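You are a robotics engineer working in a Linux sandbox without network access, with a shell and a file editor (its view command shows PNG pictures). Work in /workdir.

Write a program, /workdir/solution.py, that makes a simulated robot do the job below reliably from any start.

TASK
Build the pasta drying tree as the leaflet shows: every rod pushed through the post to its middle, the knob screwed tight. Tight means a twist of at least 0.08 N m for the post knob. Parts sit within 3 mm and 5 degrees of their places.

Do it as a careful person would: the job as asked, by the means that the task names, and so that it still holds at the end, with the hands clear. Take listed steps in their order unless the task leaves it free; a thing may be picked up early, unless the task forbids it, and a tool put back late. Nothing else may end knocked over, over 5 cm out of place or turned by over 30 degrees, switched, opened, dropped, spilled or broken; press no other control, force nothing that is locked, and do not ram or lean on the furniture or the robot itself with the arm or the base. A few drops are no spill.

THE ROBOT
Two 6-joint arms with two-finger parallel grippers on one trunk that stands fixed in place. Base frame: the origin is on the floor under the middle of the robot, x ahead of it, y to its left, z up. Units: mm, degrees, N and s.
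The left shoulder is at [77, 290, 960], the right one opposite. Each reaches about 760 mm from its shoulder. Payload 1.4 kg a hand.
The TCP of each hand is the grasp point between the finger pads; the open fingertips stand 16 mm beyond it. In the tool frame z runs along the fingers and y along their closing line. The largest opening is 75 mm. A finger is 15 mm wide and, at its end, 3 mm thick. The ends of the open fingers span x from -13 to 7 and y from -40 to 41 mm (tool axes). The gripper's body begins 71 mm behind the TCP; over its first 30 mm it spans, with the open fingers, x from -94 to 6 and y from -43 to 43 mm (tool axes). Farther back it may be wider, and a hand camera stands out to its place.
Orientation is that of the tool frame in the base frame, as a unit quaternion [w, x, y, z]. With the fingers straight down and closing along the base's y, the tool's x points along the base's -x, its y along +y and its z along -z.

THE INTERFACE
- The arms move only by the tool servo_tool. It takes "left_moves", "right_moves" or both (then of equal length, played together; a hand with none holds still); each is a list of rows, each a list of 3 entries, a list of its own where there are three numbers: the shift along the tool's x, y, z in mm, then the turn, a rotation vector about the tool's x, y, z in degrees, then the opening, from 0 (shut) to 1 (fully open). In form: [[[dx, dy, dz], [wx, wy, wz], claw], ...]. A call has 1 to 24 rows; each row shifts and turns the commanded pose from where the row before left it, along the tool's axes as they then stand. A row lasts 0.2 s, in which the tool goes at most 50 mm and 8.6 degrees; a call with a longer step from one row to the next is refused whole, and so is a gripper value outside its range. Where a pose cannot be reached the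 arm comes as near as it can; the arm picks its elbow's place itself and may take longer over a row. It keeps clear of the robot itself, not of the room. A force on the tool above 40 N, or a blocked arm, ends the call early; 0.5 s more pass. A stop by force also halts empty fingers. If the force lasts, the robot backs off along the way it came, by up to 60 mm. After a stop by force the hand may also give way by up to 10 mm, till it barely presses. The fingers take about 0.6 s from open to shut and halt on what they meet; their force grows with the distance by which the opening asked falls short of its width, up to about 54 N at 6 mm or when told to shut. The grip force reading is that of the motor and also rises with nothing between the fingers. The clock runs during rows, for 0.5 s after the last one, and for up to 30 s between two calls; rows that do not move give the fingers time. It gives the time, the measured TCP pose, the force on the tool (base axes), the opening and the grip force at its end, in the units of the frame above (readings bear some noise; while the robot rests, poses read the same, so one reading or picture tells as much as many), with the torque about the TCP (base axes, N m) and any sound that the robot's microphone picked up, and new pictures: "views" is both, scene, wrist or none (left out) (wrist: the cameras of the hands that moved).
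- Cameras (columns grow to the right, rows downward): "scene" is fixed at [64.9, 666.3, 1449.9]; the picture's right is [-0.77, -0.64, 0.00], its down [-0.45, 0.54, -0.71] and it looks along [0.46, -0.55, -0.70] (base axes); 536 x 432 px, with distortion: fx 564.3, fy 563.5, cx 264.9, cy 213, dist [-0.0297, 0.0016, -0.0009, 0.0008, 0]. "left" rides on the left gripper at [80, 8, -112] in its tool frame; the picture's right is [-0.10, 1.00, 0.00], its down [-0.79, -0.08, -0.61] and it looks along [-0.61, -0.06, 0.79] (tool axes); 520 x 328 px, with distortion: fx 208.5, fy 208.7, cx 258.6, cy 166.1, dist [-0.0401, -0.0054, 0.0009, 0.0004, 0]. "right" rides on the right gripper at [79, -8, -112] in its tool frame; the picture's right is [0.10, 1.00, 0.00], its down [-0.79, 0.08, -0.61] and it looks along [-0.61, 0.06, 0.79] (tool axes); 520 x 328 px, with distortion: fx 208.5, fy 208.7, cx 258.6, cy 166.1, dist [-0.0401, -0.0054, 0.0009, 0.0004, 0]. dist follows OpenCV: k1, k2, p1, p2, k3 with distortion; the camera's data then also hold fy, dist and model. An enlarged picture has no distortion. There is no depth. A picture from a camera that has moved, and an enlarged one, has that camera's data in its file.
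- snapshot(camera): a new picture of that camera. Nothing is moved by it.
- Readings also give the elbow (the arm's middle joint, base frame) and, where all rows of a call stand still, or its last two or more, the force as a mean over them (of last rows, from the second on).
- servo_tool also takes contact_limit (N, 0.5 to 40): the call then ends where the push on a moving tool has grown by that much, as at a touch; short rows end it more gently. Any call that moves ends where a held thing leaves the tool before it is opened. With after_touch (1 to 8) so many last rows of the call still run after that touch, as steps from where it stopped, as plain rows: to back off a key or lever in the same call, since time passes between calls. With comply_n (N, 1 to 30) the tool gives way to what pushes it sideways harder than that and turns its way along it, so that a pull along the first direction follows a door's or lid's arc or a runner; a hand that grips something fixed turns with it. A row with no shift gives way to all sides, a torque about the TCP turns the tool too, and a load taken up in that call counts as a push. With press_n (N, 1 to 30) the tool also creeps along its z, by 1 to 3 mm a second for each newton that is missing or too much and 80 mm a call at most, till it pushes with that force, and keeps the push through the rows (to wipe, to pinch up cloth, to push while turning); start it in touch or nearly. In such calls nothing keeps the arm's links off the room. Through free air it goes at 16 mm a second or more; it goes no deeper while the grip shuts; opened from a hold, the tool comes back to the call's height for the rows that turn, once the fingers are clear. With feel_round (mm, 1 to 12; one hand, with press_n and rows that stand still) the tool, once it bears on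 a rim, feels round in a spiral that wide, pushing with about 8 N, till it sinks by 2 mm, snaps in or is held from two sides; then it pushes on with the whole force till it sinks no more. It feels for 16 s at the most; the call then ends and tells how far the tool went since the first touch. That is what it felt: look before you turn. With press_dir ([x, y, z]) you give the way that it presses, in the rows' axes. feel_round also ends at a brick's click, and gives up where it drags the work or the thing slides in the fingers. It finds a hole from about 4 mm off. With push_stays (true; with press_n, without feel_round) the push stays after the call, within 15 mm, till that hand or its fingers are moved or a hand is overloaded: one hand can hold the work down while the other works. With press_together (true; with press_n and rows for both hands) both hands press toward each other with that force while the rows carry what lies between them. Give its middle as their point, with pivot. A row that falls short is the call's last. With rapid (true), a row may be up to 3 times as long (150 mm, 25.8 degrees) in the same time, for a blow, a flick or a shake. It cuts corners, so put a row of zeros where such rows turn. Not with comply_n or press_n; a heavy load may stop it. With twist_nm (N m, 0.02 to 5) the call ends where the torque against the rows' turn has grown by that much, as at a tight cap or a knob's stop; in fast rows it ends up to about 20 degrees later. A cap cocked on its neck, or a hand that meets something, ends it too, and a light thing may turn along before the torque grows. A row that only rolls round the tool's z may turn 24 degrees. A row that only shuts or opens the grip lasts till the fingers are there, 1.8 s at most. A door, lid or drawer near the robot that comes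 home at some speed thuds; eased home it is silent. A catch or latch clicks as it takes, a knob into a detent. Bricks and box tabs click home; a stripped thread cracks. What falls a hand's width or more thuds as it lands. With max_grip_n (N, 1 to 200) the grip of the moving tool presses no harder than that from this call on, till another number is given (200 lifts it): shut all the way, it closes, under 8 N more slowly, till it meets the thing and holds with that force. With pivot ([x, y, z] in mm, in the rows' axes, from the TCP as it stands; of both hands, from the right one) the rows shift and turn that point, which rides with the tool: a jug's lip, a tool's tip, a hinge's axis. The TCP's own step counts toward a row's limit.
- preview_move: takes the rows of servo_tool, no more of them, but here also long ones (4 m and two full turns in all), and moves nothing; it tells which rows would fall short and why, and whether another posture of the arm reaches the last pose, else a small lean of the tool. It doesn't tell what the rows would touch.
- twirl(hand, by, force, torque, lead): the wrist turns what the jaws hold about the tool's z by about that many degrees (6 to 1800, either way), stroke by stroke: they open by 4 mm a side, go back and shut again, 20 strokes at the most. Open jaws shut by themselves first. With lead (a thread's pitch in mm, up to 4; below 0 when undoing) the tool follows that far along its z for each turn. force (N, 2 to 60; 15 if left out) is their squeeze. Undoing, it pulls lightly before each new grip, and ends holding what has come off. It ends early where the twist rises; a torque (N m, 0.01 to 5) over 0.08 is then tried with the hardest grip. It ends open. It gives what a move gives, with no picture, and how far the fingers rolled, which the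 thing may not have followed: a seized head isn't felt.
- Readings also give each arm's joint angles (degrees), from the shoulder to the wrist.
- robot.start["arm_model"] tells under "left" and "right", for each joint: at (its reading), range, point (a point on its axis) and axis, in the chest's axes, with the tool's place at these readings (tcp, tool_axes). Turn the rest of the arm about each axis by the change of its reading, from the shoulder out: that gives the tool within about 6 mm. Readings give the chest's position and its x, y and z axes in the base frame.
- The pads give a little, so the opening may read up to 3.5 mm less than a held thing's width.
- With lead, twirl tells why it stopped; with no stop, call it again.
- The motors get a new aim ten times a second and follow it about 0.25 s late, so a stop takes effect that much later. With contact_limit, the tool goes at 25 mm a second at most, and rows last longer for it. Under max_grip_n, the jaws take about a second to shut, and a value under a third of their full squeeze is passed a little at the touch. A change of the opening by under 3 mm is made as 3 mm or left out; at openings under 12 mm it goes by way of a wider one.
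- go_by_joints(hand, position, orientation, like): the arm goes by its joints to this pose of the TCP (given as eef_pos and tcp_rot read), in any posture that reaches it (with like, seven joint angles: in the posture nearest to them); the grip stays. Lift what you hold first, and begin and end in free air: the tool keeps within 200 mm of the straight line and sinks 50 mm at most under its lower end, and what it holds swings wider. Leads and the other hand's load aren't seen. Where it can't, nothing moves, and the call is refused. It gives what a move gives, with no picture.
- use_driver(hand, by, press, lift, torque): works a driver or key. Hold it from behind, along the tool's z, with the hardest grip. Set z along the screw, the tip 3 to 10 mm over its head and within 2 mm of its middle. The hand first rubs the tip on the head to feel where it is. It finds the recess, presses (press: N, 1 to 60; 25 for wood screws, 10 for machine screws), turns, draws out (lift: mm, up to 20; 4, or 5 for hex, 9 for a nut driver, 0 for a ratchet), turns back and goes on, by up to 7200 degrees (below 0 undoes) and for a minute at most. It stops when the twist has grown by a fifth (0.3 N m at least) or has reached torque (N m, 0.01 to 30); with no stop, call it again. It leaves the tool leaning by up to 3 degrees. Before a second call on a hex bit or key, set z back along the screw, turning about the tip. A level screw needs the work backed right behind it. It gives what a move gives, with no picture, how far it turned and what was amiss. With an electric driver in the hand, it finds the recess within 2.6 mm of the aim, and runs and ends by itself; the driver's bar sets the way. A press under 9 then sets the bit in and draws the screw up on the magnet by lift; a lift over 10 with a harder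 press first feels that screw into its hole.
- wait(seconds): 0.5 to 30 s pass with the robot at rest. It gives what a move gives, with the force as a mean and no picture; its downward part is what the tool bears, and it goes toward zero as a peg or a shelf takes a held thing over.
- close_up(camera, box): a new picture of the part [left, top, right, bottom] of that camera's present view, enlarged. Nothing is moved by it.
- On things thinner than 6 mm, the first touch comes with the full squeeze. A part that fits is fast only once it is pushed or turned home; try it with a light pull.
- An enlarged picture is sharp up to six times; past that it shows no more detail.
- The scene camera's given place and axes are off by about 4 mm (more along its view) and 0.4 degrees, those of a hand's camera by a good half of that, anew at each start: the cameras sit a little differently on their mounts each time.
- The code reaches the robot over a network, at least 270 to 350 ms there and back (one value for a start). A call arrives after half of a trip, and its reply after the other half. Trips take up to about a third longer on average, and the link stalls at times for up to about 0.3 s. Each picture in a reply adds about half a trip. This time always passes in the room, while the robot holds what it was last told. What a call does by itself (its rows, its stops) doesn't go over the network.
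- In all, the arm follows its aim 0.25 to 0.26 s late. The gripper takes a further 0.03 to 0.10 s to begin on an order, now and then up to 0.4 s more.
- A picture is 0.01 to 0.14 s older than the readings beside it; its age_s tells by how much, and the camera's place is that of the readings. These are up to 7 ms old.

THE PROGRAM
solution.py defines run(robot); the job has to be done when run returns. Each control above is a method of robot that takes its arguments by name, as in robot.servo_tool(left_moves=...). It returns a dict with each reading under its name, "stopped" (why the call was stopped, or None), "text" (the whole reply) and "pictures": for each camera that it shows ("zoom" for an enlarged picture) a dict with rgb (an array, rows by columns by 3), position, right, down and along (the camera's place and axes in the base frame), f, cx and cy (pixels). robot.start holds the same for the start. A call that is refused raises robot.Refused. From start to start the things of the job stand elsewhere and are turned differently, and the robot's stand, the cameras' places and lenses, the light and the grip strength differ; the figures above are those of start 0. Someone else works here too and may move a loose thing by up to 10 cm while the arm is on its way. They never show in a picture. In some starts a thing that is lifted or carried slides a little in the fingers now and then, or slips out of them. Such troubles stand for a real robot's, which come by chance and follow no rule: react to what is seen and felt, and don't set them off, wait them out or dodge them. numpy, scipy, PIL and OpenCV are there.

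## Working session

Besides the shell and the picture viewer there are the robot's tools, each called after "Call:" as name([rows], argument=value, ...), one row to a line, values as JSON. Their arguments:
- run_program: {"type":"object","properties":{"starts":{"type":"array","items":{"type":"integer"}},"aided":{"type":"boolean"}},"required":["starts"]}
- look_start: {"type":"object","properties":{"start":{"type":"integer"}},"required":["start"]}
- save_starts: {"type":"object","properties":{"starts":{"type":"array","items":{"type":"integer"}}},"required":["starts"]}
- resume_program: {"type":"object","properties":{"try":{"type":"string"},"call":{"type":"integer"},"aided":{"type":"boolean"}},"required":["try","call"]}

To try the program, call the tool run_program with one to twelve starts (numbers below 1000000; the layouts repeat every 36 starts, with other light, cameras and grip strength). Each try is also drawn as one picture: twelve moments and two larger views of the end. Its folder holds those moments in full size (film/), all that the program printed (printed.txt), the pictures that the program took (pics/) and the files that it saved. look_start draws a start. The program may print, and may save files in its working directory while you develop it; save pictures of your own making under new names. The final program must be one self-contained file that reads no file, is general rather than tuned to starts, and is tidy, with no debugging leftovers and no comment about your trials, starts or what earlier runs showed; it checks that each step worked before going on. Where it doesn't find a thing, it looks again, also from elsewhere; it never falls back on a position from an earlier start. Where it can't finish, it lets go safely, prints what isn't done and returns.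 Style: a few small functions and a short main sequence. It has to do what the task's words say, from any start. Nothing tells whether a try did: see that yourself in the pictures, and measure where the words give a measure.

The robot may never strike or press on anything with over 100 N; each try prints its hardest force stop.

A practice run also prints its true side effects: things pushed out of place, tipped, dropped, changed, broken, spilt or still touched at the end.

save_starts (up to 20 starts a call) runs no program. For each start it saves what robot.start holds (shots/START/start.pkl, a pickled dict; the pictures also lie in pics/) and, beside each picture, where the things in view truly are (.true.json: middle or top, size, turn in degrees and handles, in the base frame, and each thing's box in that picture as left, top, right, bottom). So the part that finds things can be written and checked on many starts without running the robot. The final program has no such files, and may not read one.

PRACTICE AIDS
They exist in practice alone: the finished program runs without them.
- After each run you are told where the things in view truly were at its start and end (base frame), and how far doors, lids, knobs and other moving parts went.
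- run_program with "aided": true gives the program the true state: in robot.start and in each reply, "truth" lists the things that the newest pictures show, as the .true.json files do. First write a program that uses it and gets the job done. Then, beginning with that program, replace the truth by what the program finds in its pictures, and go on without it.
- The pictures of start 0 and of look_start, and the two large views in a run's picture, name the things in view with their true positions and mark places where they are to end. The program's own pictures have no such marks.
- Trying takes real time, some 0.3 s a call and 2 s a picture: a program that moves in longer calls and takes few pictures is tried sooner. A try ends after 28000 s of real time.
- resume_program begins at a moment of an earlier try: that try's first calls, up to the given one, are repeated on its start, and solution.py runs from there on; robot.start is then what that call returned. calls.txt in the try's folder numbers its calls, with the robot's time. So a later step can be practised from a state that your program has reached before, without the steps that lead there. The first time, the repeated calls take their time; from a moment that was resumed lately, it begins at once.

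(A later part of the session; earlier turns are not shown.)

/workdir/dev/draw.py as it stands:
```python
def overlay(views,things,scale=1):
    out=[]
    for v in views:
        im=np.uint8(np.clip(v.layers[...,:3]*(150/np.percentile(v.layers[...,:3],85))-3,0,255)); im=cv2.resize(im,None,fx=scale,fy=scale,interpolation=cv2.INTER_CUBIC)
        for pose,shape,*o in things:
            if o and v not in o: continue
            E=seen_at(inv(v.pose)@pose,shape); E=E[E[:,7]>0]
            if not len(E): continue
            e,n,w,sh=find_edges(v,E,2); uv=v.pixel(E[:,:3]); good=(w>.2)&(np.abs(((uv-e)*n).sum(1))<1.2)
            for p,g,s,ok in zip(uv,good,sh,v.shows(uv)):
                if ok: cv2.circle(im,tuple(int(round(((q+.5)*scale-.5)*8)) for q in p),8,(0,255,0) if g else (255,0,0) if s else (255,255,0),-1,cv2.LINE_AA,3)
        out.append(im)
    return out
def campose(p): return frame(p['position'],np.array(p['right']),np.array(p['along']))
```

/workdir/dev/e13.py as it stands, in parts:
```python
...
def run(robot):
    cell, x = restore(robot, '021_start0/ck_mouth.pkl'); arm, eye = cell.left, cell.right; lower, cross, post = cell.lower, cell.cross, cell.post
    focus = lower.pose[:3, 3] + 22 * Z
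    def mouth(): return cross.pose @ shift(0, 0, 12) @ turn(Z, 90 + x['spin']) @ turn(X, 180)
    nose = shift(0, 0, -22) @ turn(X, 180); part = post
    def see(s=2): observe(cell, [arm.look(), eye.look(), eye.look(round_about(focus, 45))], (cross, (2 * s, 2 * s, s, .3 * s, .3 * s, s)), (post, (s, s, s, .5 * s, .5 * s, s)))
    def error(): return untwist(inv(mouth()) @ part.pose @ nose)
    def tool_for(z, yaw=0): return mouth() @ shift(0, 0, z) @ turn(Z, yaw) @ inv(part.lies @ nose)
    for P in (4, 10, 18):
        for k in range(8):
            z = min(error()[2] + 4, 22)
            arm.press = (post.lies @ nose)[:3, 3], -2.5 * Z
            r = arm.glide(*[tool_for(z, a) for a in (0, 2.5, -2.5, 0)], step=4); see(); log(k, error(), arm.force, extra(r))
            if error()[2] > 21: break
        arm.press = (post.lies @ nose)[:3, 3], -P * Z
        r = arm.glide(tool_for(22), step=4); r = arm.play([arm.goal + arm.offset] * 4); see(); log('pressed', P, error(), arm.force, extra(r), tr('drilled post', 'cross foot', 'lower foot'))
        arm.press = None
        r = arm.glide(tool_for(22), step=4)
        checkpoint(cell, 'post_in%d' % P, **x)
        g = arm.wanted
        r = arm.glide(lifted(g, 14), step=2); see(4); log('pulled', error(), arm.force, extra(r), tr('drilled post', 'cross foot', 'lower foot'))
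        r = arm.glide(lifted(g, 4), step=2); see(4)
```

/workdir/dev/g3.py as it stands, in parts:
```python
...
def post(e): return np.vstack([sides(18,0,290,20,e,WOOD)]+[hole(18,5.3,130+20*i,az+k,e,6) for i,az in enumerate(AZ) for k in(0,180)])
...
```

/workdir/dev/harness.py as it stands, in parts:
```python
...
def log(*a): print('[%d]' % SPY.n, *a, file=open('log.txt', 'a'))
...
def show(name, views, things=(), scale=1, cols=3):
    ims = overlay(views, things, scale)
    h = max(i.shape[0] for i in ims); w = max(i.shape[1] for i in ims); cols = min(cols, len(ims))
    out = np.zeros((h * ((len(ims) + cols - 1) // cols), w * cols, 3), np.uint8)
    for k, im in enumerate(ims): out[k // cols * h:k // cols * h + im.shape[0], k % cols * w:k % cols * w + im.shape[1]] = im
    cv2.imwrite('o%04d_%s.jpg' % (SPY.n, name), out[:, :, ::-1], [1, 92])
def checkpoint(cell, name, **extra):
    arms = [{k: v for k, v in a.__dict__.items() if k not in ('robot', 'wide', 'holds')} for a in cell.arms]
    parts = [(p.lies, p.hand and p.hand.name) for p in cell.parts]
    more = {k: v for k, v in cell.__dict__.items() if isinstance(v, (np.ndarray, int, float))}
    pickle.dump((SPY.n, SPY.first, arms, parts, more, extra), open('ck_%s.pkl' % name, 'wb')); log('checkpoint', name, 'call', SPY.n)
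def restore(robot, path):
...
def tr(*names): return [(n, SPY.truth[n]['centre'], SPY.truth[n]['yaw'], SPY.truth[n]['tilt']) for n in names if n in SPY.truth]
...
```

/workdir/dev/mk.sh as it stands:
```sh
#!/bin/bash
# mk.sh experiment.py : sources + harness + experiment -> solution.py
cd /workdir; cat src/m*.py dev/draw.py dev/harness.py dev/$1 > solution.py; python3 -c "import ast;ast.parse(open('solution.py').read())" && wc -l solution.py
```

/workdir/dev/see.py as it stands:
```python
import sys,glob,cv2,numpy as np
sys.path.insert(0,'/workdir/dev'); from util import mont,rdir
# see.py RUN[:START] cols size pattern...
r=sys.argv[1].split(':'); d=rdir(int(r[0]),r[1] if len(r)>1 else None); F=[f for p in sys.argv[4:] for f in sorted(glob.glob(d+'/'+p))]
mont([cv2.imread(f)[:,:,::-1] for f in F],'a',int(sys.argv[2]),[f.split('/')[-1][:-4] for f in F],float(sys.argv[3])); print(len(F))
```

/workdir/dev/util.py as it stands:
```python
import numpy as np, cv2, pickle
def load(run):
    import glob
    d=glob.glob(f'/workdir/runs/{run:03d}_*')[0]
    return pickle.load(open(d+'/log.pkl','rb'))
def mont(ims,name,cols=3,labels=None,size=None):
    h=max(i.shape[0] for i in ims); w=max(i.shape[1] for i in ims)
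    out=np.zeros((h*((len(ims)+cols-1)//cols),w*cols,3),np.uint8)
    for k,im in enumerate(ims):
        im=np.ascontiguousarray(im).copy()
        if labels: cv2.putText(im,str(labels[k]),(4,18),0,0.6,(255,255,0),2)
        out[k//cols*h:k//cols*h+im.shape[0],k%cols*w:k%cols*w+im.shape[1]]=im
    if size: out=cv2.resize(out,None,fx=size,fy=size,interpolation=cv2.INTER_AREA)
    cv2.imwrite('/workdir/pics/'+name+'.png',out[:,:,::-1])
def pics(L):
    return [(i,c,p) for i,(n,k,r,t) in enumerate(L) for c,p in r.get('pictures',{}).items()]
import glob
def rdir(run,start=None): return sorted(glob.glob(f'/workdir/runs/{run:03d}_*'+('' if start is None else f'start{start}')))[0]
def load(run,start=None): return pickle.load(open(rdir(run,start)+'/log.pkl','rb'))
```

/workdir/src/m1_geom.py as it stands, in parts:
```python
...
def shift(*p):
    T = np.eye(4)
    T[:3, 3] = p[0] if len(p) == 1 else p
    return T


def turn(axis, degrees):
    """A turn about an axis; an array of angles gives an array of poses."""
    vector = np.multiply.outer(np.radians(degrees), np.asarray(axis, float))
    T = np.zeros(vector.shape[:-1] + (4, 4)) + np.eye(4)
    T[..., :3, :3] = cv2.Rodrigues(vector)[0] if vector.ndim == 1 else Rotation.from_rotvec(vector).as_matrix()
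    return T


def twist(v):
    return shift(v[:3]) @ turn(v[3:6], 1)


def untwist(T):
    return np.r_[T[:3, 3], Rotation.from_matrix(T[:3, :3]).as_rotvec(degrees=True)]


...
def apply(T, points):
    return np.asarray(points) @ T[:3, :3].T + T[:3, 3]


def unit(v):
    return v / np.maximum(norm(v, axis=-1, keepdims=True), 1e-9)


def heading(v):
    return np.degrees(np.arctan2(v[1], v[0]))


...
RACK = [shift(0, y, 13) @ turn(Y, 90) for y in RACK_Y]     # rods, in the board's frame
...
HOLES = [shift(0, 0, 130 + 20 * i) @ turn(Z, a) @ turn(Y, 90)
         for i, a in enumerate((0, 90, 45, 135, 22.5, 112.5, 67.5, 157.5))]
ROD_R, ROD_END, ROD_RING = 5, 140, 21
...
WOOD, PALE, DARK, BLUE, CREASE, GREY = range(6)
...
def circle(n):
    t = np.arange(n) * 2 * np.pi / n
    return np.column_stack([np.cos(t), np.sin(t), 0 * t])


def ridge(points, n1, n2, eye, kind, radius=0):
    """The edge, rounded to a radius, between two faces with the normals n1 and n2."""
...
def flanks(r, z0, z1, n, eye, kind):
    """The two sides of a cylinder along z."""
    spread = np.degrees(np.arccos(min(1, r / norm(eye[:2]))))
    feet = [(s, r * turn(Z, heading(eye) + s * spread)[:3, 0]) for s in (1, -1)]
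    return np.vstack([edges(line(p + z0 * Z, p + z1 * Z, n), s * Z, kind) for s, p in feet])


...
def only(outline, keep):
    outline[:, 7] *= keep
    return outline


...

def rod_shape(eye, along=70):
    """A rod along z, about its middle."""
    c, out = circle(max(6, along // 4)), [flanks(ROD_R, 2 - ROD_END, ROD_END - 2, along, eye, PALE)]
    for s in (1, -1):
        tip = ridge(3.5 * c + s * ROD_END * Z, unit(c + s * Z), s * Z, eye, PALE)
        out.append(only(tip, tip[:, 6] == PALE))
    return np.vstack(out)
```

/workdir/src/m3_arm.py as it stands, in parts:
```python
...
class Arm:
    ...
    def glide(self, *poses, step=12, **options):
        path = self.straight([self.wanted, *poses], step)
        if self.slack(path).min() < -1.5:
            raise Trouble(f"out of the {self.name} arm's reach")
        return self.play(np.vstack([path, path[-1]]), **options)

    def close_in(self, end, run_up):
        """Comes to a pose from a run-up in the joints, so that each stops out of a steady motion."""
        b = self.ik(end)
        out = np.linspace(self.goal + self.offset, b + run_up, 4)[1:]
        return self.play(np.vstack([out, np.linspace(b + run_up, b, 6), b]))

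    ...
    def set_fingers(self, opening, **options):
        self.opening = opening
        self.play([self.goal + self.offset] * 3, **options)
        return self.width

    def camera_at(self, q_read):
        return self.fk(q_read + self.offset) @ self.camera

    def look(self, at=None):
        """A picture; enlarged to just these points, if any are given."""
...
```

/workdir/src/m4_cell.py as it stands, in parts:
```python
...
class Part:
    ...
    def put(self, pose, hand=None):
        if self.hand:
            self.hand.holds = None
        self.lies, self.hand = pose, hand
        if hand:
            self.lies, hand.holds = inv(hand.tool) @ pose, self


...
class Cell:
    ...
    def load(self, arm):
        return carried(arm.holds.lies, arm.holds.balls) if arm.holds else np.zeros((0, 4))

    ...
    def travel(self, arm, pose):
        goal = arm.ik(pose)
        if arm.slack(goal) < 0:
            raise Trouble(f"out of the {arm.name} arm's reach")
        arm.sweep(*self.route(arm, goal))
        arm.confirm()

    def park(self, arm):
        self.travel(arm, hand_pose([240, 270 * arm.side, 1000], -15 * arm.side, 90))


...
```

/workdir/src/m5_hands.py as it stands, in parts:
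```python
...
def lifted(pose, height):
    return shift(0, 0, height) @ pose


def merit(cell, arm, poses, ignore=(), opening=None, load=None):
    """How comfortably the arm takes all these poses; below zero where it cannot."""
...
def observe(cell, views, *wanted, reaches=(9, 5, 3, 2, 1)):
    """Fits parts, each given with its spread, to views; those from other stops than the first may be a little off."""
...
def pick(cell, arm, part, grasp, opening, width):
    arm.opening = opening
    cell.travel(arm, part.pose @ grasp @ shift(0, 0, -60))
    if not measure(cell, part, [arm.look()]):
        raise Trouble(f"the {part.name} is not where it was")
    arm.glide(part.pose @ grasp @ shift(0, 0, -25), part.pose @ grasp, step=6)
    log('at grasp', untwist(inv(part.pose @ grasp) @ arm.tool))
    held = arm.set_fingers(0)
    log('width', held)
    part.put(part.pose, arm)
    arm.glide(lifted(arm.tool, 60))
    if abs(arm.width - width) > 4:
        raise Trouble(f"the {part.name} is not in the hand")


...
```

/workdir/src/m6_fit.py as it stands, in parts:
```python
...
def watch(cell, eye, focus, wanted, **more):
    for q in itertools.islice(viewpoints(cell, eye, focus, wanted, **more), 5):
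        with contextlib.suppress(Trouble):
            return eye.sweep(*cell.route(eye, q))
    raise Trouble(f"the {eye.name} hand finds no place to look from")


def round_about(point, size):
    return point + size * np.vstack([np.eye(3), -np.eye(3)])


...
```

View /workdir/start0/pics/000_scene.png

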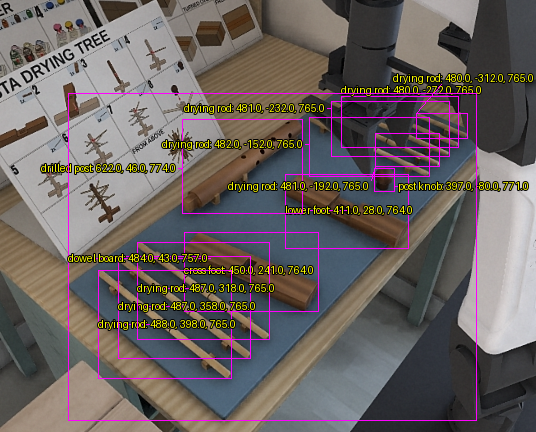

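```bash
cd /workdir; python3 - <<'E'
import pickle,numpy as np
for s in range(20):
    st=pickle.load(open(f'shots/{s}/start.pkl','rb')); p=st['pictures']['scene']; print(s,np.round(p['position']),np.round(p['along'],2),round(p['f']),p['rgb'].shape)
E
cat > dev/e14.py <<'E'
def rod_grasp(s, lean, flip): return shift(0, 0, s) @ turn(Y, 90 - lean) @ turn(Z, flip) @ shift(0, 0, -7)
@guarded
def run(robot):
    cell, x = restore(robot, '022_start0/ck_post_in4.pkl'); L, R = cell.left, cell.right; lower, cross, post = cell.lower, cell.cross, cell.post
    L.press = None
    post.put(post.pose); L.set_fingers(60); L.glide(L.tool @ shift(0, 0, -60))
    observe(cell, [L.look()], (post, (3, 3, 1, .5, .5, 2)), (cross, (3, 3, 1, .3, .3, 2)), (lower, (3, 3, 1, .3, .3, 2)))
    log(untwist(post.pose), tr('drilled post'))
    cell.park(L)
    checkpoint(cell, 'post_free')
    rod = cell.rods[0]; rod.put(cell.board @ RACK[0] @ turn(X, 180)); arm = R
    M = post.pose @ HOLES[0]
    if M[1, 2] < 0: M = M @ turn(X, 180)
    log('hole azimuth', heading(M[:3, 2]))
    opts = []
    for lean, roll in itertools.product((-30, -15, 0, 15), range(-90, 1, 10)):
        g = rod_grasp(80, lean, 180)
        m = merit(cell, arm, [rod.pose @ g, lifted(rod.pose @ g, 50)], [rod], 26), merit(cell, arm, [M @ shift(0, 0, d) @ turn(Z, roll) @ g for d in (-180, -120)], [rod], 26)
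        opts.append((min(m), m, lean, roll))
    opts.sort(key=lambda o: -o[0])
    for o in opts[:12]: log(np.array(o[1]), o[2:])
    g = rod_grasp(80, -15, 180); roll = -50
    arm.opening = 28
    cell.travel(arm, rod.pose @ g @ shift(0, 0, -50))
    observe(cell, [arm.look()], (rod, (1, 4, 5, .7, .3, .01)))
    arm.glide(rod.pose @ g @ shift(0, 0, -20), rod.pose @ g, step=5)
    log('at grasp', untwist(inv(rod.pose @ g) @ arm.tool))
    log('width', arm.set_fingers(0, max_grip_n=20)); rod.put(rod.pose, arm)
    arm.glide(lifted(arm.tool, 50)); log('width', arm.width)
    observe(cell, [arm.look()], (rod, (2, 2, 3, 1, 1, .01))); log('in hand', untwist(rod.lies @ g))
    hover = M @ shift(0, 0, -180) @ turn(Z, roll) @ inv(rod.lies)
    cell.travel(arm, hover)
    focus = apply(M, [0, 0, -20])
    watch(cell, L, focus, [M[:3, :3] @ [-.8, -.6, -.2], M[:3, :3] @ [-.8, -.6, .3]])
    log('eye', apply(inv(M), L.camera_at(L.q_read)[:3, 3]))
    checkpoint(cell, 'hover', M=M, roll=roll)
    V = [arm.look(), arm.look(round_about(focus, 35)), L.look(), L.look(round_about(focus, 35))]
    show('hover', V, [(p.pose, p.shape) for p in (post, rod)], 1.5, 2)
    cell.robot.snapshot(camera='scene')
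E
dev/mk.sh e14.py
```

```text
0 [  65.  666. 1450.] [ 0.46 -0.55 -0.7 ] 564 (432, 536, 3)
1 [-255.  696. 1809.] [ 0.45 -0.49 -0.74] 564 (432, 536, 3)
2 [ 292.  647. 1578.] [ 0.21 -0.59 -0.78] 422 (432, 536, 3)
3 [ 342.  172. 1823.] [ 0.1  -0.05 -0.99] 426 (432, 536, 3)
4 [ 381.  712. 1463.] [ 0.15 -0.72 -0.68] 433 (432, 536, 3)
5 [-352.  954. 2057.] [ 0.45 -0.54 -0.71] 564 (432, 536, 3)
6 [  10.  286. 2090.] [ 0.25 -0.16 -0.96] 564 (432, 536, 3)
7 [-210.  836. 2154.] [ 0.34 -0.5  -0.8 ] 564 (432, 536, 3)
8 [ 234.  628. 1500.] [ 0.26 -0.65 -0.71] 434 (432, 536, 3)
9 [-347.  698. 1612.] [ 0.58 -0.52 -0.63] 564 (432, 536, 3)
10 [  40.  724. 1428.] [ 0.32 -0.67 -0.67] 499 (432, 536, 3)
11 [ 190.  646. 1492.] [ 0.3  -0.58 -0.76] 562 (432, 536, 3)
12 [ 102. 1022. 1603.] [ 0.28 -0.73 -0.62] 564 (432, 536, 3)
13 [ 233.  680. 1500.] [ 0.28 -0.59 -0.75] 564 (432, 536, 3)
14 [  77.  754. 1435.] [ 0.33 -0.68 -0.65] 486 (432, 536, 3)
15 [ 200.  692. 1529.] [ 0.34 -0.61 -0.71] 446 (432, 536, 3)
16 [-105.  580. 1877.] [ 0.33 -0.52 -0.79] 564 (432, 536, 3)
17 [ 212.  617. 1468.] [ 0.26 -0.61 -0.75] 535 (432, 536, 3)
18 [ 218.  211. 1781.] [ 0.18 -0.19 -0.96] 412 (432, 536, 3)
19 [ 289.  773. 1389.] [ 0.02 -0.79 -0.61] 504 (432, 536, 3)
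1173 solution.py
```

Call:
resume_program(try="022_start0", call=120, aided=true)

```text
start 0: the program ran to its end; ended at 310 s after 22 calls; force stops 0; side effects: pasta rod3 is still touched; picture: runs/023_start0/film.png
truly, at the start (base frame, mm): lower foot middle [411.0, 28.0, 764.0], turned 4.0 degrees; cross foot middle [450.0, 241.0, 764.0], turned 10.0 degrees; drilled post middle [622.0, 46.0, 774.0], turned -138.0 degrees; drying rod middle [488.0, 398.0, 765.0], turned -1.0 degrees; drying rod middle [487.0, 358.0, 765.0], turned -1.0 degrees; drying rod middle [487.0, 318.0, 765.0], turned -1.0 degrees; drying rod middle [482.0, -152.0, 765.0], turned -1.0 degrees; drying rod middle [481.0, -192.0, 765.0], turned -1.0 degrees; drying rod middle [481.0, -232.0, 765.0], turned -1.0 degrees; drying rod middle [480.0, -272.0, 765.0], turned -1.0 degrees; drying rod middle [480.0, -312.0, 765.0], turned -1.0 degrees; post knob middle [397.0, -80.0, 771.0], turned 164.0 degrees; dowel board middle [484.0, 43.0, 757.0], turned -91.0 degrees
truly, at the end (base frame, mm): lower foot middle [414.0, 46.0, 764.0], turned -32.0 degrees; cross foot middle [414.0, 46.0, 764.0], turned -121.0 degrees; drilled post middle [414.0, 46.0, 916.0], turned -33.0 degrees; drying rod middle [488.0, 398.0, 765.0], turned -1.0 degrees; drying rod middle [487.0, 358.0, 765.0], turned -1.0 degrees; drying rod middle [487.0, 318.0, 765.0], turned -1.0 degrees; drying rod middle [565.0, -48.0, 905.0], turned -31.0 degrees; drying rod middle [481.0, -192.0, 765.0], turned -1.0 degrees; drying rod middle [481.0, -232.0, 765.0], turned -1.0 degrees; drying rod middle [480.0, -272.0, 765.0], turned -1.0 degrees; drying rod middle [480.0, -312.0, 765.0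], turned -1.0 degrees; post knob middle [397.0, -80.0, 771.0], turned 164.0 degrees; dowel board middle [484.0, 43.0, 757.0], turned -91.0 degrees; drying tree leaflet middle [810.0, 208.0, 873.0], turned -86.0 degrees
```

```bash
cd /workdir; cat runs/023_start0/log.txt; ls runs/023_start0; python3 dev/see.py 23 1 1 'o*hover*'
```

```text
[123] observe ['post', 'cross foot', 'lower foot'] [-0.3, 1.6, -0.0, -0.6, -0.3, -0.2, 1.9, -1.2, 0.8, -0.0, -0.0, 0.7, 0.1, 2.1, 1.2, 0.0, 0.1, -1.0] [(106, 0.84), (7, 0.88), (10, 1.0)]
[123] [417.4   45.05 777.25  -0.88   0.03 148.62] [('drilled post', [414.0, 46.0, 916.0], -33.0, 0)]
[126] checkpoint post_free call 126
[126] hole azimuth 148.61995204288354
[126] [23.76 30.29] (-15, -70)
[126] [23.76 26.95] (-15, -60)
[126] [23.76 22.67] (-15, -50)
[126] [22.  32.5] (0, -70)
[126] [22.  32.5] (0, -60)
[126] [22.  32.5] (0, -50)
[126] [22.  32.5] (0, -40)
[126] [22.  32.5] (0, -30)
[126] [22.   21.14] (0, -80)
[126] [22.   20.51] (0, -20)
[126] [25.8  17.07] (-30, -70)
[126] [23.76 15.98] (-15, -40)
[130] observe ['rod 1'] [-0.1, 1.3, 0.3, 0.5, 0.0, 0.0] [(147, 1.0)]
[131] at grasp [-0.31 -1.16  0.91  0.06 -0.11  0.08]
[132] width 9.1
[133] width 9.1
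[134] observe ['rod 1'] [-1.1, -0.4, 1.1, -0.4, 0.3, 0.0] [(92, 0.78)]
[134] in hand [ 2.1   0.54 -2.57 -0.12 -0.04 -0.2 ]
[137] eye [-140.12  -84.88   27.58]
[137] checkpoint hover call 137
calls.txt
ck_hover.pkl
ck_post_free.pkl
film
film.png
log.pkl
log.txt
o0123_obs.jpg
o0130_obs.jpg
o0134_obs.jpg
o0141_hover.jpg
pics
printed.txt
solution.py
1
```

View /workdir/pics/a.png

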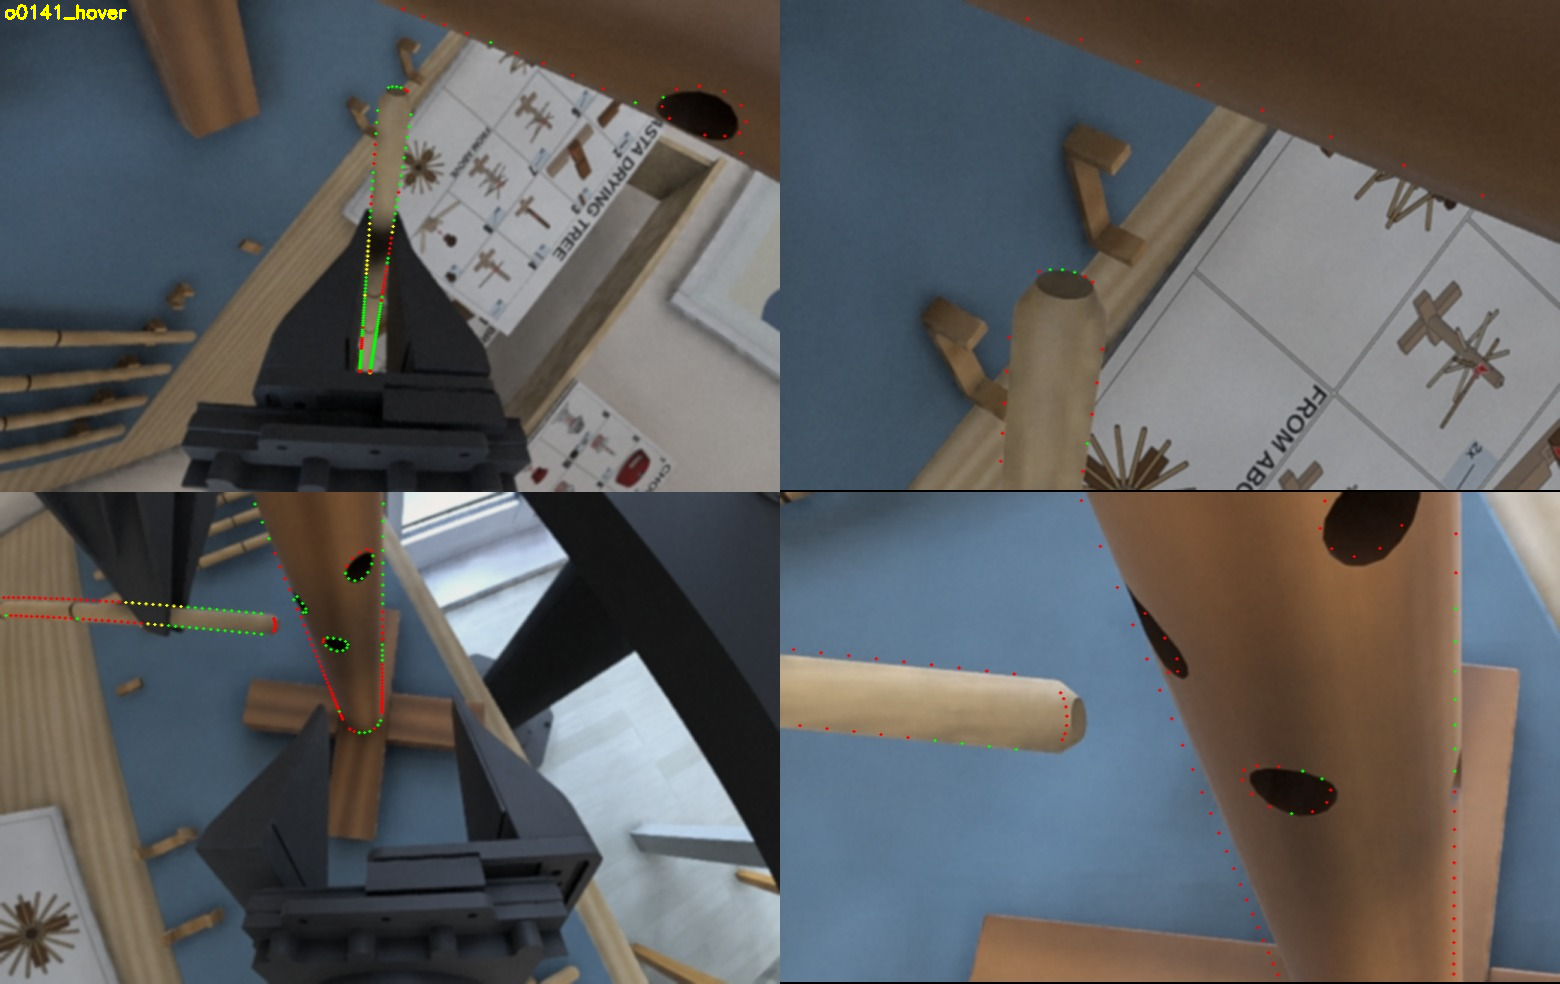

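```bash
cd /workdir; python3 - <<'E'
import re
s=open('src/m1_geom.py').read()
a=s.index('def rod_shape')
s=s[:a]+'''def rod_shape(eye, along=70):
    """A rod along z, about its middle."""
    c, out = circle(max(6, along // 4)), [flanks(ROD_R, 2 - ROD_END, ROD_END - 2, along, eye, PALE)]
    for s in (1, -1):
        tip = ridge(3.2 * c + s * ROD_END * Z, unit(c + s * Z), s * Z, eye, PALE)
        out.append(only(tip, tip[:, 6] == PALE))
    return np.vstack(out)
'''
open('src/m1_geom.py','w').write(s)
E
cat > dev/e15.py <<'E'
@guarded
def run(robot):
    cell, x = restore(robot, '023_start0/ck_hover.pkl'); eye, arm = cell.left, cell.right; lower, cross, post = cell.lower, cell.cross, cell.post
    rod = cell.rods[0]; hole = inv(post.pose) @ x['M']; roll = x['roll']
    def mouth(): return post.pose @ hole @ shift(0, 0, -18)
    nose = shift(0, 0, 140) @ turn(Z, -roll)
    def error(): return untwist(inv(mouth()) @ rod.pose @ nose)
    def tool_for(z): return mouth() @ shift(0, 0, z) @ inv(rod.lies @ nose)
    def see(s=1): observe(cell, [arm.look(), eye.look(), eye.look(round_about(mouth()[:3, 3], 45))], (post, (2 * s, 2 * s, s, .5 * s, .5 * s, s)), (rod, (s, s, s, .5 * s, .5 * s, .01)))
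    see(2); log(error())
    arm.glide(tool_for(-8), step=4); see(); log(error())
    run_up, lags = arm.run_up(tool_for(-14), tool_for(-3)), [untwist(inv(arm.tool) @ arm.wanted)]
    for _ in range(10):
        arm.close_in(tool_for(-3) @ twist(np.mean(lags[-3:], 0)), run_up)
        lags.append(untwist(inv(arm.tool) @ arm.wanted)); log('  by readings', error())
        if norm(error()[:2]) < .8:
            see(); log('  by sight', error())
            if norm(error()[:2]) < .8: break
    checkpoint(cell, 'mouth', hole=hole, roll=roll)
    g, d = arm.wanted, mouth()[:3, 2]
    for z in (6, 10, 16, 24, 32, 42):
        arm.glide(shift(d * z) @ g, step=2); log('by readings', z, error()); see(2); log(z, error(), untwist(post.pose), arm.force, tr('drilled post', 'cross foot'))
        if error()[2] < z - 14: break
    checkpoint(cell, 'in', hole=hole, roll=roll)
E
dev/mk.sh e15.py
```

```text
1158 solution.py
```

Call:
resume_program(try="023_start0", call=137, aided=true)

```text
start 0: the program ran to its end; ended at 341 s after 35 calls; force stops 0; side effects: pasta rod3 is still touched; picture: runs/024_start0/film.png
truly, at the start (base frame, mm): lower foot middle [411.0, 28.0, 764.0], turned 4.0 degrees; cross foot middle [450.0, 241.0, 764.0], turned 10.0 degrees; drilled post middle [622.0, 46.0, 774.0], turned -138.0 degrees; drying rod middle [488.0, 398.0, 765.0], turned -1.0 degrees; drying rod middle [487.0, 358.0, 765.0], turned -1.0 degrees; drying rod middle [487.0, 318.0, 765.0], turned -1.0 degrees; drying rod middle [482.0, -152.0, 765.0], turned -1.0 degrees; drying rod middle [481.0, -192.0, 765.0], turned -1.0 degrees; drying rod middle [481.0, -232.0, 765.0], turned -1.0 degrees; drying rod middle [480.0, -272.0, 765.0], turned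 -1.0 degrees; drying rod middle [480.0, -312.0, 765.0], turned -1.0 degrees; post knob middle [397.0, -80.0, 771.0], turned 164.0 degrees; dowel board middle [484.0, 43.0, 757.0], turned -91.0 degrees
truly, at the end (base frame, mm): lower foot middle [414.0, 46.0, 764.0], turned -32.0 degrees; cross foot middle [414.0, 46.0, 764.0], turned -121.0 degrees; drilled post middle [414.0, 47.0, 916.0], turned -33.0 degrees; drying rod middle [488.0, 398.0, 765.0], turned -1.0 degrees; drying rod middle [487.0, 358.0, 765.0], turned -1.0 degrees; drying rod middle [487.0, 318.0, 765.0], turned -1.0 degrees; drying rod middle [516.0, -18.0, 906.0], turned -33.0 degrees; drying rod middle [481.0, -192.0, 765.0], turned -1.0 degrees; drying rod middle [481.0, -232.0, 765.0], turned -1.0 degrees; drying rod middle [480.0, -272.0, 765.0], turned -1.0 degrees; drying rod middle [480.0, -312.0, 765.0], turned -1.0 degrees; post knob middle [397.0, -80.0, 771.0], turned 164.0 degrees; dowel board middle [484.0, 43.0, 757.0], turned -91.0 degrees; drying tree leaflet middle [810.0, 208.0, 873.0], turned -86.0 degrees
```

```bash
cd /workdir; cat runs/024_start0/log.txt; ls runs/024_start0
```

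```text
[140] observe ['post', 'rod 1'] [0.3, -0.4, -0.0, 0.2, -0.5, -1.1, 1.2, 0.1, -0.0, 0.1, -0.4, -0.0, 2.1, -1.4, 2.6, -0.0, 0.1, -0.3] [(23, 0.96), (96, 0.75), (157, 0.79), (97, 0.85)]
[140] [  1.35   1.26 -19.75  -1.32  -0.     0.23]
[144] observe ['post', 'rod 1'] [0.4, -0.8, 0.2, 0.0, -0.1, -0.2, 0.5, -0.1, -0.6, 0.0, -0.0, 0.0, 0.4, -0.9, 0.5, 0.0, -0.2, -0.3] [(38, 0.93), (94, 0.72), (161, 0.82), (98, 0.8)]
[144] [ 0.93  0.7  -7.76 -0.54 -0.21  0.18]
[145]   by readings [ 0.32  0.06 -2.84  0.14  0.35  0.07]
[148] observe ['post', 'rod 1'] [-0.1, -0.4, 0.1, -0.1, -0.0, -0.1, 0.1, 0.1, -0.0, 0.1, 0.1, 0.0, 0.4, -0.0, 0.1, 0.1, -0.0, -0.0] [(52, 0.95), (87, 0.72), (153, 0.78), (88, 0.8)]
[148]   by sight [ 0.57  0.06 -2.66  0.16  0.38  0.14]
[148] checkpoint mouth call 148
[149] by readings 6 [ 0.34 -0.96  2.41  0.41  0.33 -0.15]
[152] observe ['post', 'rod 1'] [-0.1, -0.7, 0.2, -0.1, 0.0, -0.1, -0.0, 0.0, -0.0, -0.0, 0.1, 0.0, 0.5, -0.3, 0.3, 0.1, -0.0, -0.1] [(62, 0.95), (87, 0.7), (150, 0.76), (91, 0.82)]
[152] 6 [ 0.65 -0.57  2.5   0.38  0.37 -0.06] [418.18  47.26 777.71  -0.03  -0.13 147.25] [ 3.3 -0.1 -0.4] [('drilled post', [414.0, 46.0, 916.0], -32.0, 0), ('cross foot', [414.0, 46.0, 764.0], -121.0, 0)]
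[153] by readings 10 [ 0.41 -0.05  6.98  0.28  0.41 -0.05]
[156] observe ['post', 'rod 1'] [0.0, 0.2, 0.1, -0.0, 0.0, 0.2, 0.0, 0.1, -0.0, 0.0, 0.0, 0.0, -0.1, 0.2, -0.1, -0.0, 0.1, -0.0] [(65, 0.93), (83, 0.69), (152, 0.78), (91, 0.85)]
[156] 10 [ 0.47 -0.27  6.89  0.47  0.34 -0.05] [418.08  47.12 777.77  -0.08  -0.12 147.41] [2.3 1.4 0.2] [('drilled post', [414.0, 46.0, 916.0], -32.0, 0), ('cross foot', [414.0, 46.0, 764.0], -121.0, 0)]
[157] by readings 16 [ 0.59 -0.58 12.87  0.47  0.33 -0.03]
[160] observe ['post', 'rod 1'] [-0.8, -0.7, 0.1, -0.2, 0.2, -0.2, -0.3, -0.1, -0.0, 0.0, 0.1, 0.0, 0.5, 0.0, 0.2, 0.2, 0.2, -0.1] [(80, 0.93), (82, 0.74), (145, 0.74), (88, 0.81)]
[160] 16 [ 0.54 -0.35 13.14  0.37  0.15  0.22] [419.12  47.32 777.87  -0.45  -0.35 147.25] [2.3 1.1 0.2] [('drilled post', [414.0, 46.0, 916.0], -32.0, 0), ('cross foot', [414.0, 46.0, 764.0], -121.0, 0)]
[161] by readings 24 [ 0.17 -0.14 20.82  0.33  0.37  0.1 ]
[164] observe ['post', 'rod 1'] [0.1, 0.1, 0.1, -0.0, -0.0, 0.1, -0.1, 0.0, -0.0, 0.0, 0.0, 0.0, 0.0, 0.2, 0.1, 0.1, -0.0, -0.0] [(102, 0.94), (81, 0.73), (147, 0.76), (90, 0.83)]
[164] 24 [ 0.29 -0.37 20.73  0.47  0.41  0.14] [418.94  47.32 777.96  -0.44  -0.42 147.35] [ 1.8  1.3 -0.5] [('drilled post', [414.0, 46.0, 916.0], -32.0, 0), ('cross foot', [414.0, 46.0, 764.0], -121.0, 0)]
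[165] by readings 32 [-0.14 -0.25 28.77  0.39  0.19  0.21]
[168] observe ['post', 'rod 1'] [0.2, -0.1, 0.4, 0.0, -0.1, -0.0, 0.2, 0.1, -0.0, -0.0, -0.0, 0.0, 0.2, 0.0, 0.3, 0.0, -0.1, 0.0] [(113, 0.93), (80, 0.75), (145, 0.76), (91, 0.84)]
[168] 32 [ 0.4  -0.09 28.86  0.32  0.29  0.18] [418.85  47.53 778.33  -0.27  -0.43 147.32] [ 2.   1.1 -1.6] [('drilled post', [414.0, 46.0, 916.0], -32.0, 0), ('cross foot', [414.0, 46.0, 764.0], -121.0, 0)]
[169] by readings 42 [ 0.76 -1.02 37.58  0.63  0.37  0.13]
[172] observe ['post', 'rod 1'] [0.3, 0.3, 0.1, 0.3, 0.3, -0.1, 0.1, -0.2, 0.2, -0.0, -0.0, 0.0, -0.1, -0.0, -0.1, -0.1, -0.0, -0.0] [(116, 0.89), (83, 0.75), (134, 0.73), (94, 0.85)]
[172] 42 [ 0.65 -0.66 36.79  0.48  0.07 -0.19] [418.43  47.43 778.42  -0.55   0.1  147.19] [ 2.6  2.2 -0.6] [('drilled post', [414.0, 47.0, 916.0], -33.0, 0), ('cross foot', [414.0, 46.0, 764.0], -121.0, 0)]
[172] checkpoint in call 172
calls.txt
ck_in.pkl
ck_mouth.pkl
film
film.png
log.pkl
log.txt
o0140_obs.jpg
o0144_obs.jpg
o0148_obs.jpg
o0152_obs.jpg
o0156_obs.jpg
o0160_obs.jpg
o0164_obs.jpg
o0168_obs.jpg
o0172_obs.jpg
pics
printed.txt
solution.py
```

```bash
cd /workdir; cat > dev/e16.py <<'E'
@guarded
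def run(robot):
    cell, x = restore(robot, '024_start0/ck_in.pkl'); eye, arm = cell.left, cell.right; lower, cross, post = cell.lower, cell.cross, cell.post
    rod = cell.rods[0]; hole = x['hole']; roll = x['roll']
    def mouth(): return post.pose @ hole @ shift(0, 0, -18)
    nose = shift(0, 0, 140) @ turn(Z, -roll)
    def error(): return untwist(inv(mouth()) @ rod.pose @ nose)
    def tool_for(z): return mouth() @ shift(0, 0, z) @ inv(rod.lies @ nose)
    def see(s=1): observe(cell, [arm.look(), eye.look(), eye.look(round_about(mouth()[:3, 3], 45))], (post, (2 * s, 2 * s, s, .5 * s, .5 * s, s)), (rod, (s, s, 2 * s, .5 * s, .5 * s, .01)))
    g = inv(rod.lies); rod.put(rod.pose); arm.set_fingers(28); see(2); log('released', error(), untwist(post.pose))
    arm.glide(rod.pose @ shift(0, 0, -130) @ g, step=8); see(2); log('back', error(), untwist(post.pose))
    checkpoint(cell, 'back', **x)
    log('width', arm.set_fingers(0, max_grip_n=20)); rod.put(rod.pose, arm); see(2); log('gripped', error(), untwist(post.pose))
    lag = untwist(inv(arm.tool) @ arm.wanted)
    for z in (60, 90, 120, 150, 158):
        arm.glide(tool_for(z), step=4); log('by readings', z, error()); see(2); log(z, error(), untwist(post.pose), arm.force, tr('drilled post', 'cross foot'))
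    rod.put(rod.pose); arm.set_fingers(28); see(2); log('released', error(), untwist(post.pose))
    arm.glide(arm.tool @ shift(0, 0, -40)); see(2); log('away', error(), untwist(post.pose))
    V = [arm.look(round_about(post.pose @ hole @ [0, 0, 0, 1], 0)[:, :3] if 0 else round_about(apply(mouth(), [0, 0, 18]), 30)), eye.look(round_about(apply(mouth(), [0, 0, 18]), 30))]
    show('end', V, [(p.pose, p.shape) for p in (post, rod)], 1.5, 2)
    checkpoint(cell, 'rod1', **x)
E
dev/mk.sh e16.py
```

```text
1155 solution.py
```

Call:
resume_program(try="024_start0", call=172, aided=true)

```text
start 0: the program ran to its end; ended at 387 s after 42 calls; force stops 0; side effects: none; picture: runs/025_start0/film.png
truly, at the start (base frame, mm): lower foot middle [411.0, 28.0, 764.0], turned 4.0 degrees; cross foot middle [450.0, 241.0, 764.0], turned 10.0 degrees; drilled post middle [622.0, 46.0, 774.0], turned -138.0 degrees; drying rod middle [488.0, 398.0, 765.0], turned -1.0 degrees; drying rod middle [487.0, 358.0, 765.0], turned -1.0 degrees; drying rod middle [487.0, 318.0, 765.0], turned -1.0 degrees; drying rod middle [482.0, -152.0, 765.0], turned -1.0 degrees; drying rod middle [481.0, -192.0, 765.0], turned -1.0 degrees; drying rod middle [481.0, -232.0, 765.0], turned -1.0 degrees; drying rod middle [480.0, -272.0, 765.0], turned -1.0 degrees; drying rod middle [480.0, -312.0, 765.0], turned -1.0 degrees; post knob middle [397.0, -80.0, 771.0], turned 164.0 degrees; dowel board middle [484.0, 43.0, 757.0], turned -91.0 degrees
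truly, at the end (base frame, mm): lower foot middle [396.0, 60.0, 764.0], turned -33.0 degrees; cross foot middle [396.0, 60.0, 764.0], turned -123.0 degrees; drilled post middle [396.0, 60.0, 916.0], turned -33.0 degrees; drying rod middle [488.0, 398.0, 765.0], turned -1.0 degrees; drying rod middle [487.0, 358.0, 765.0], turned -1.0 degrees; drying rod middle [487.0, 318.0, 765.0], turned -1.0 degrees; drying rod middle [404.0, 55.0, 905.0], turned -32.0 degrees; drying rod middle [481.0, -192.0, 765.0], turned -1.0 degrees; drying rod middle [481.0, -232.0, 765.0], turned -1.0 degrees; drying rod middle [480.0, -272.0, 765.0], turned -1.0 degrees; drying rod middle [480.0, -312.0, 765.0], turned -1.0 degrees; post knob middle [397.0, -80.0, 771.0], turned 164.0 degrees; dowel board middle [484.0, 43.0, 757.0], turned -91.0 degrees; drying tree leaflet middle [810.0, 208.0, 873.0], turned -86.0 degrees
```

```bash
cd /workdir; grep -v observe runs/025_start0/log.txt;  python3 dev/see.py 25 1 1 'o*end*'
```

```text
[176] released [-0.21 -0.53 36.8   0.06 -1.52  0.05] [418.3   47.67 778.46  -0.11  -0.37 147.05]
[180] back [ 1.82  0.93 36.7  -0.47 -1.35  0.08] [417.92  47.41 777.94  -0.09  -0.42 146.75]
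[180] checkpoint back call 180
[181] width 9.1
[184] gripped [ 1.55  0.73 37.04 -0.26 -1.22  0.12] [417.87  47.57 777.6    0.15  -0.54 146.6 ]
[185] by readings 60 [-0.04 -4.65 49.35  1.25  1.81 -0.83]
[188] 60 [-1.96 -0.52 37.85  1.21 -0.41 -0.52] [416.94  52.08 776.48  -2.88  -0.02 146.91] [ 3.5 -0.1 -0.5] [('drilled post', [408.0, 53.0, 917.0], -32.0, 3), ('cross foot', [414.0, 46.0, 764.0], -122.0, 0)]
[189] by readings 90 [ 0.04 -1.23 91.31  0.18 -0.08 -0.38]
[192] 90 [-1.95 -1.59 90.76 -0.52 -0.96 -0.21] [415.25  51.02 776.73  -3.2   -0.16 146.86] [ 2.8  0.8 -0.4] [('drilled post', [396.0, 60.0, 916.0], -33.0, 0), ('cross foot', [396.0, 60.0, 764.0], -123.0, 0)]
[193] by readings 120 [ -1.64  -1.3  119.08  -0.1    0.06  -0.47]
[196] 120 [ -3.25  -5.79 117.97  -0.01  -0.42   0.03] [413.51  48.42 776.14  -3.77  -0.68 146.94] [2.3 0.6 0.3] [('drilled post', [395.0, 61.0, 916.0], -33.0, 0), ('cross foot', [396.0, 60.0, 764.0], -123.0, 0)]
[197] by readings 150 [ -2.17  -4.74 148.74   0.61   0.48  -0.97]
[200] 150 [  0.17  -4.52 144.47   0.94   2.17  -0.86] [406.55  53.34 775.62  -1.44  -1.53 147.28] [1.8 0.9 1.1] [('drilled post', [389.0, 62.0, 917.0], -33.0, 3), ('cross foot', [396.0, 60.0, 764.0], -123.0, 0)]
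[201] by readings 158 [ -3.22  -3.2  157.8    0.07   0.47  -1.14]
[204] 158 [ -0.12   0.78 159.59  -0.71   0.99  -1.41] [408.26  54.07 777.06  -0.91  -1.32 146.47] [ 0.7  0.1 -0.9] [('drilled post', [394.0, 59.0, 916.0], -33.0, 1), ('cross foot', [396.0, 60.0, 764.0], -123.0, 0)]
[208] released [  0.34   1.72 157.72  -0.77   0.16  -2.04] [407.13  56.48 778.02  -0.5   -0.56 146.22]
[212] away [  1.14   1.28 148.4   -0.43   0.16  -1.97] [401.25  62.23 778.44  -0.52  -0.66 146.69]
[214] checkpoint rod1 call 214
1
```

View /workdir/pics/a.png

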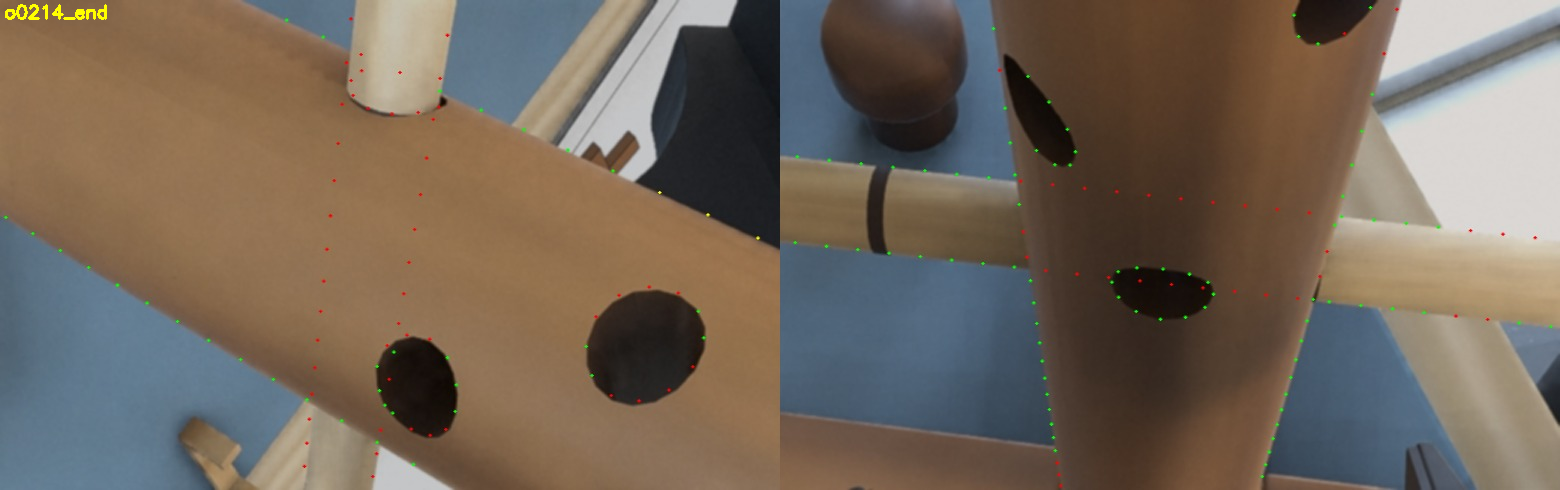

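```bash
cd /workdir; python3 - <<'E'
import sys; sys.path.insert(0,'dev')
from util import *
L=load(25); P=pics(L); i,c,p=P[-1]; im=p['rgb']; print(im.shape,p['f'])
mont([cv2.resize(im[80:220,0:200],None,fx=4,fy=4,interpolation=cv2.INTER_CUBIC)],'a',1)
print(im[140,50:85].tolist())
E
```

```text
(327, 520, 3) 863.5
[[150, 124, 89], [148, 123, 88], [148, 123, 89], [148, 122, 89], [149, 123, 89], [147, 122, 88], [154, 130, 98], [132, 113, 86], [58, 45, 29], [46, 36, 27], [47, 37, 33], [47, 38, 33], [48, 38, 34], [46, 38, 33], [45, 37, 31], [45, 36, 32], [45, 36, 32], [43, 32, 24], [67, 53, 36], [140, 120, 95], [142, 118, 88], [139, 114, 83], [140, 115, 83], [137, 113, 82], [139, 115, 83], [139, 114, 82], [137, 113, 81], [137, 113, 81], [136, 111, 79], [134, 110, 79], [136, 112, 80], [138, 113, 82], [137, 112, 82], [137, 113, 82], [138, 114, 84]]
```

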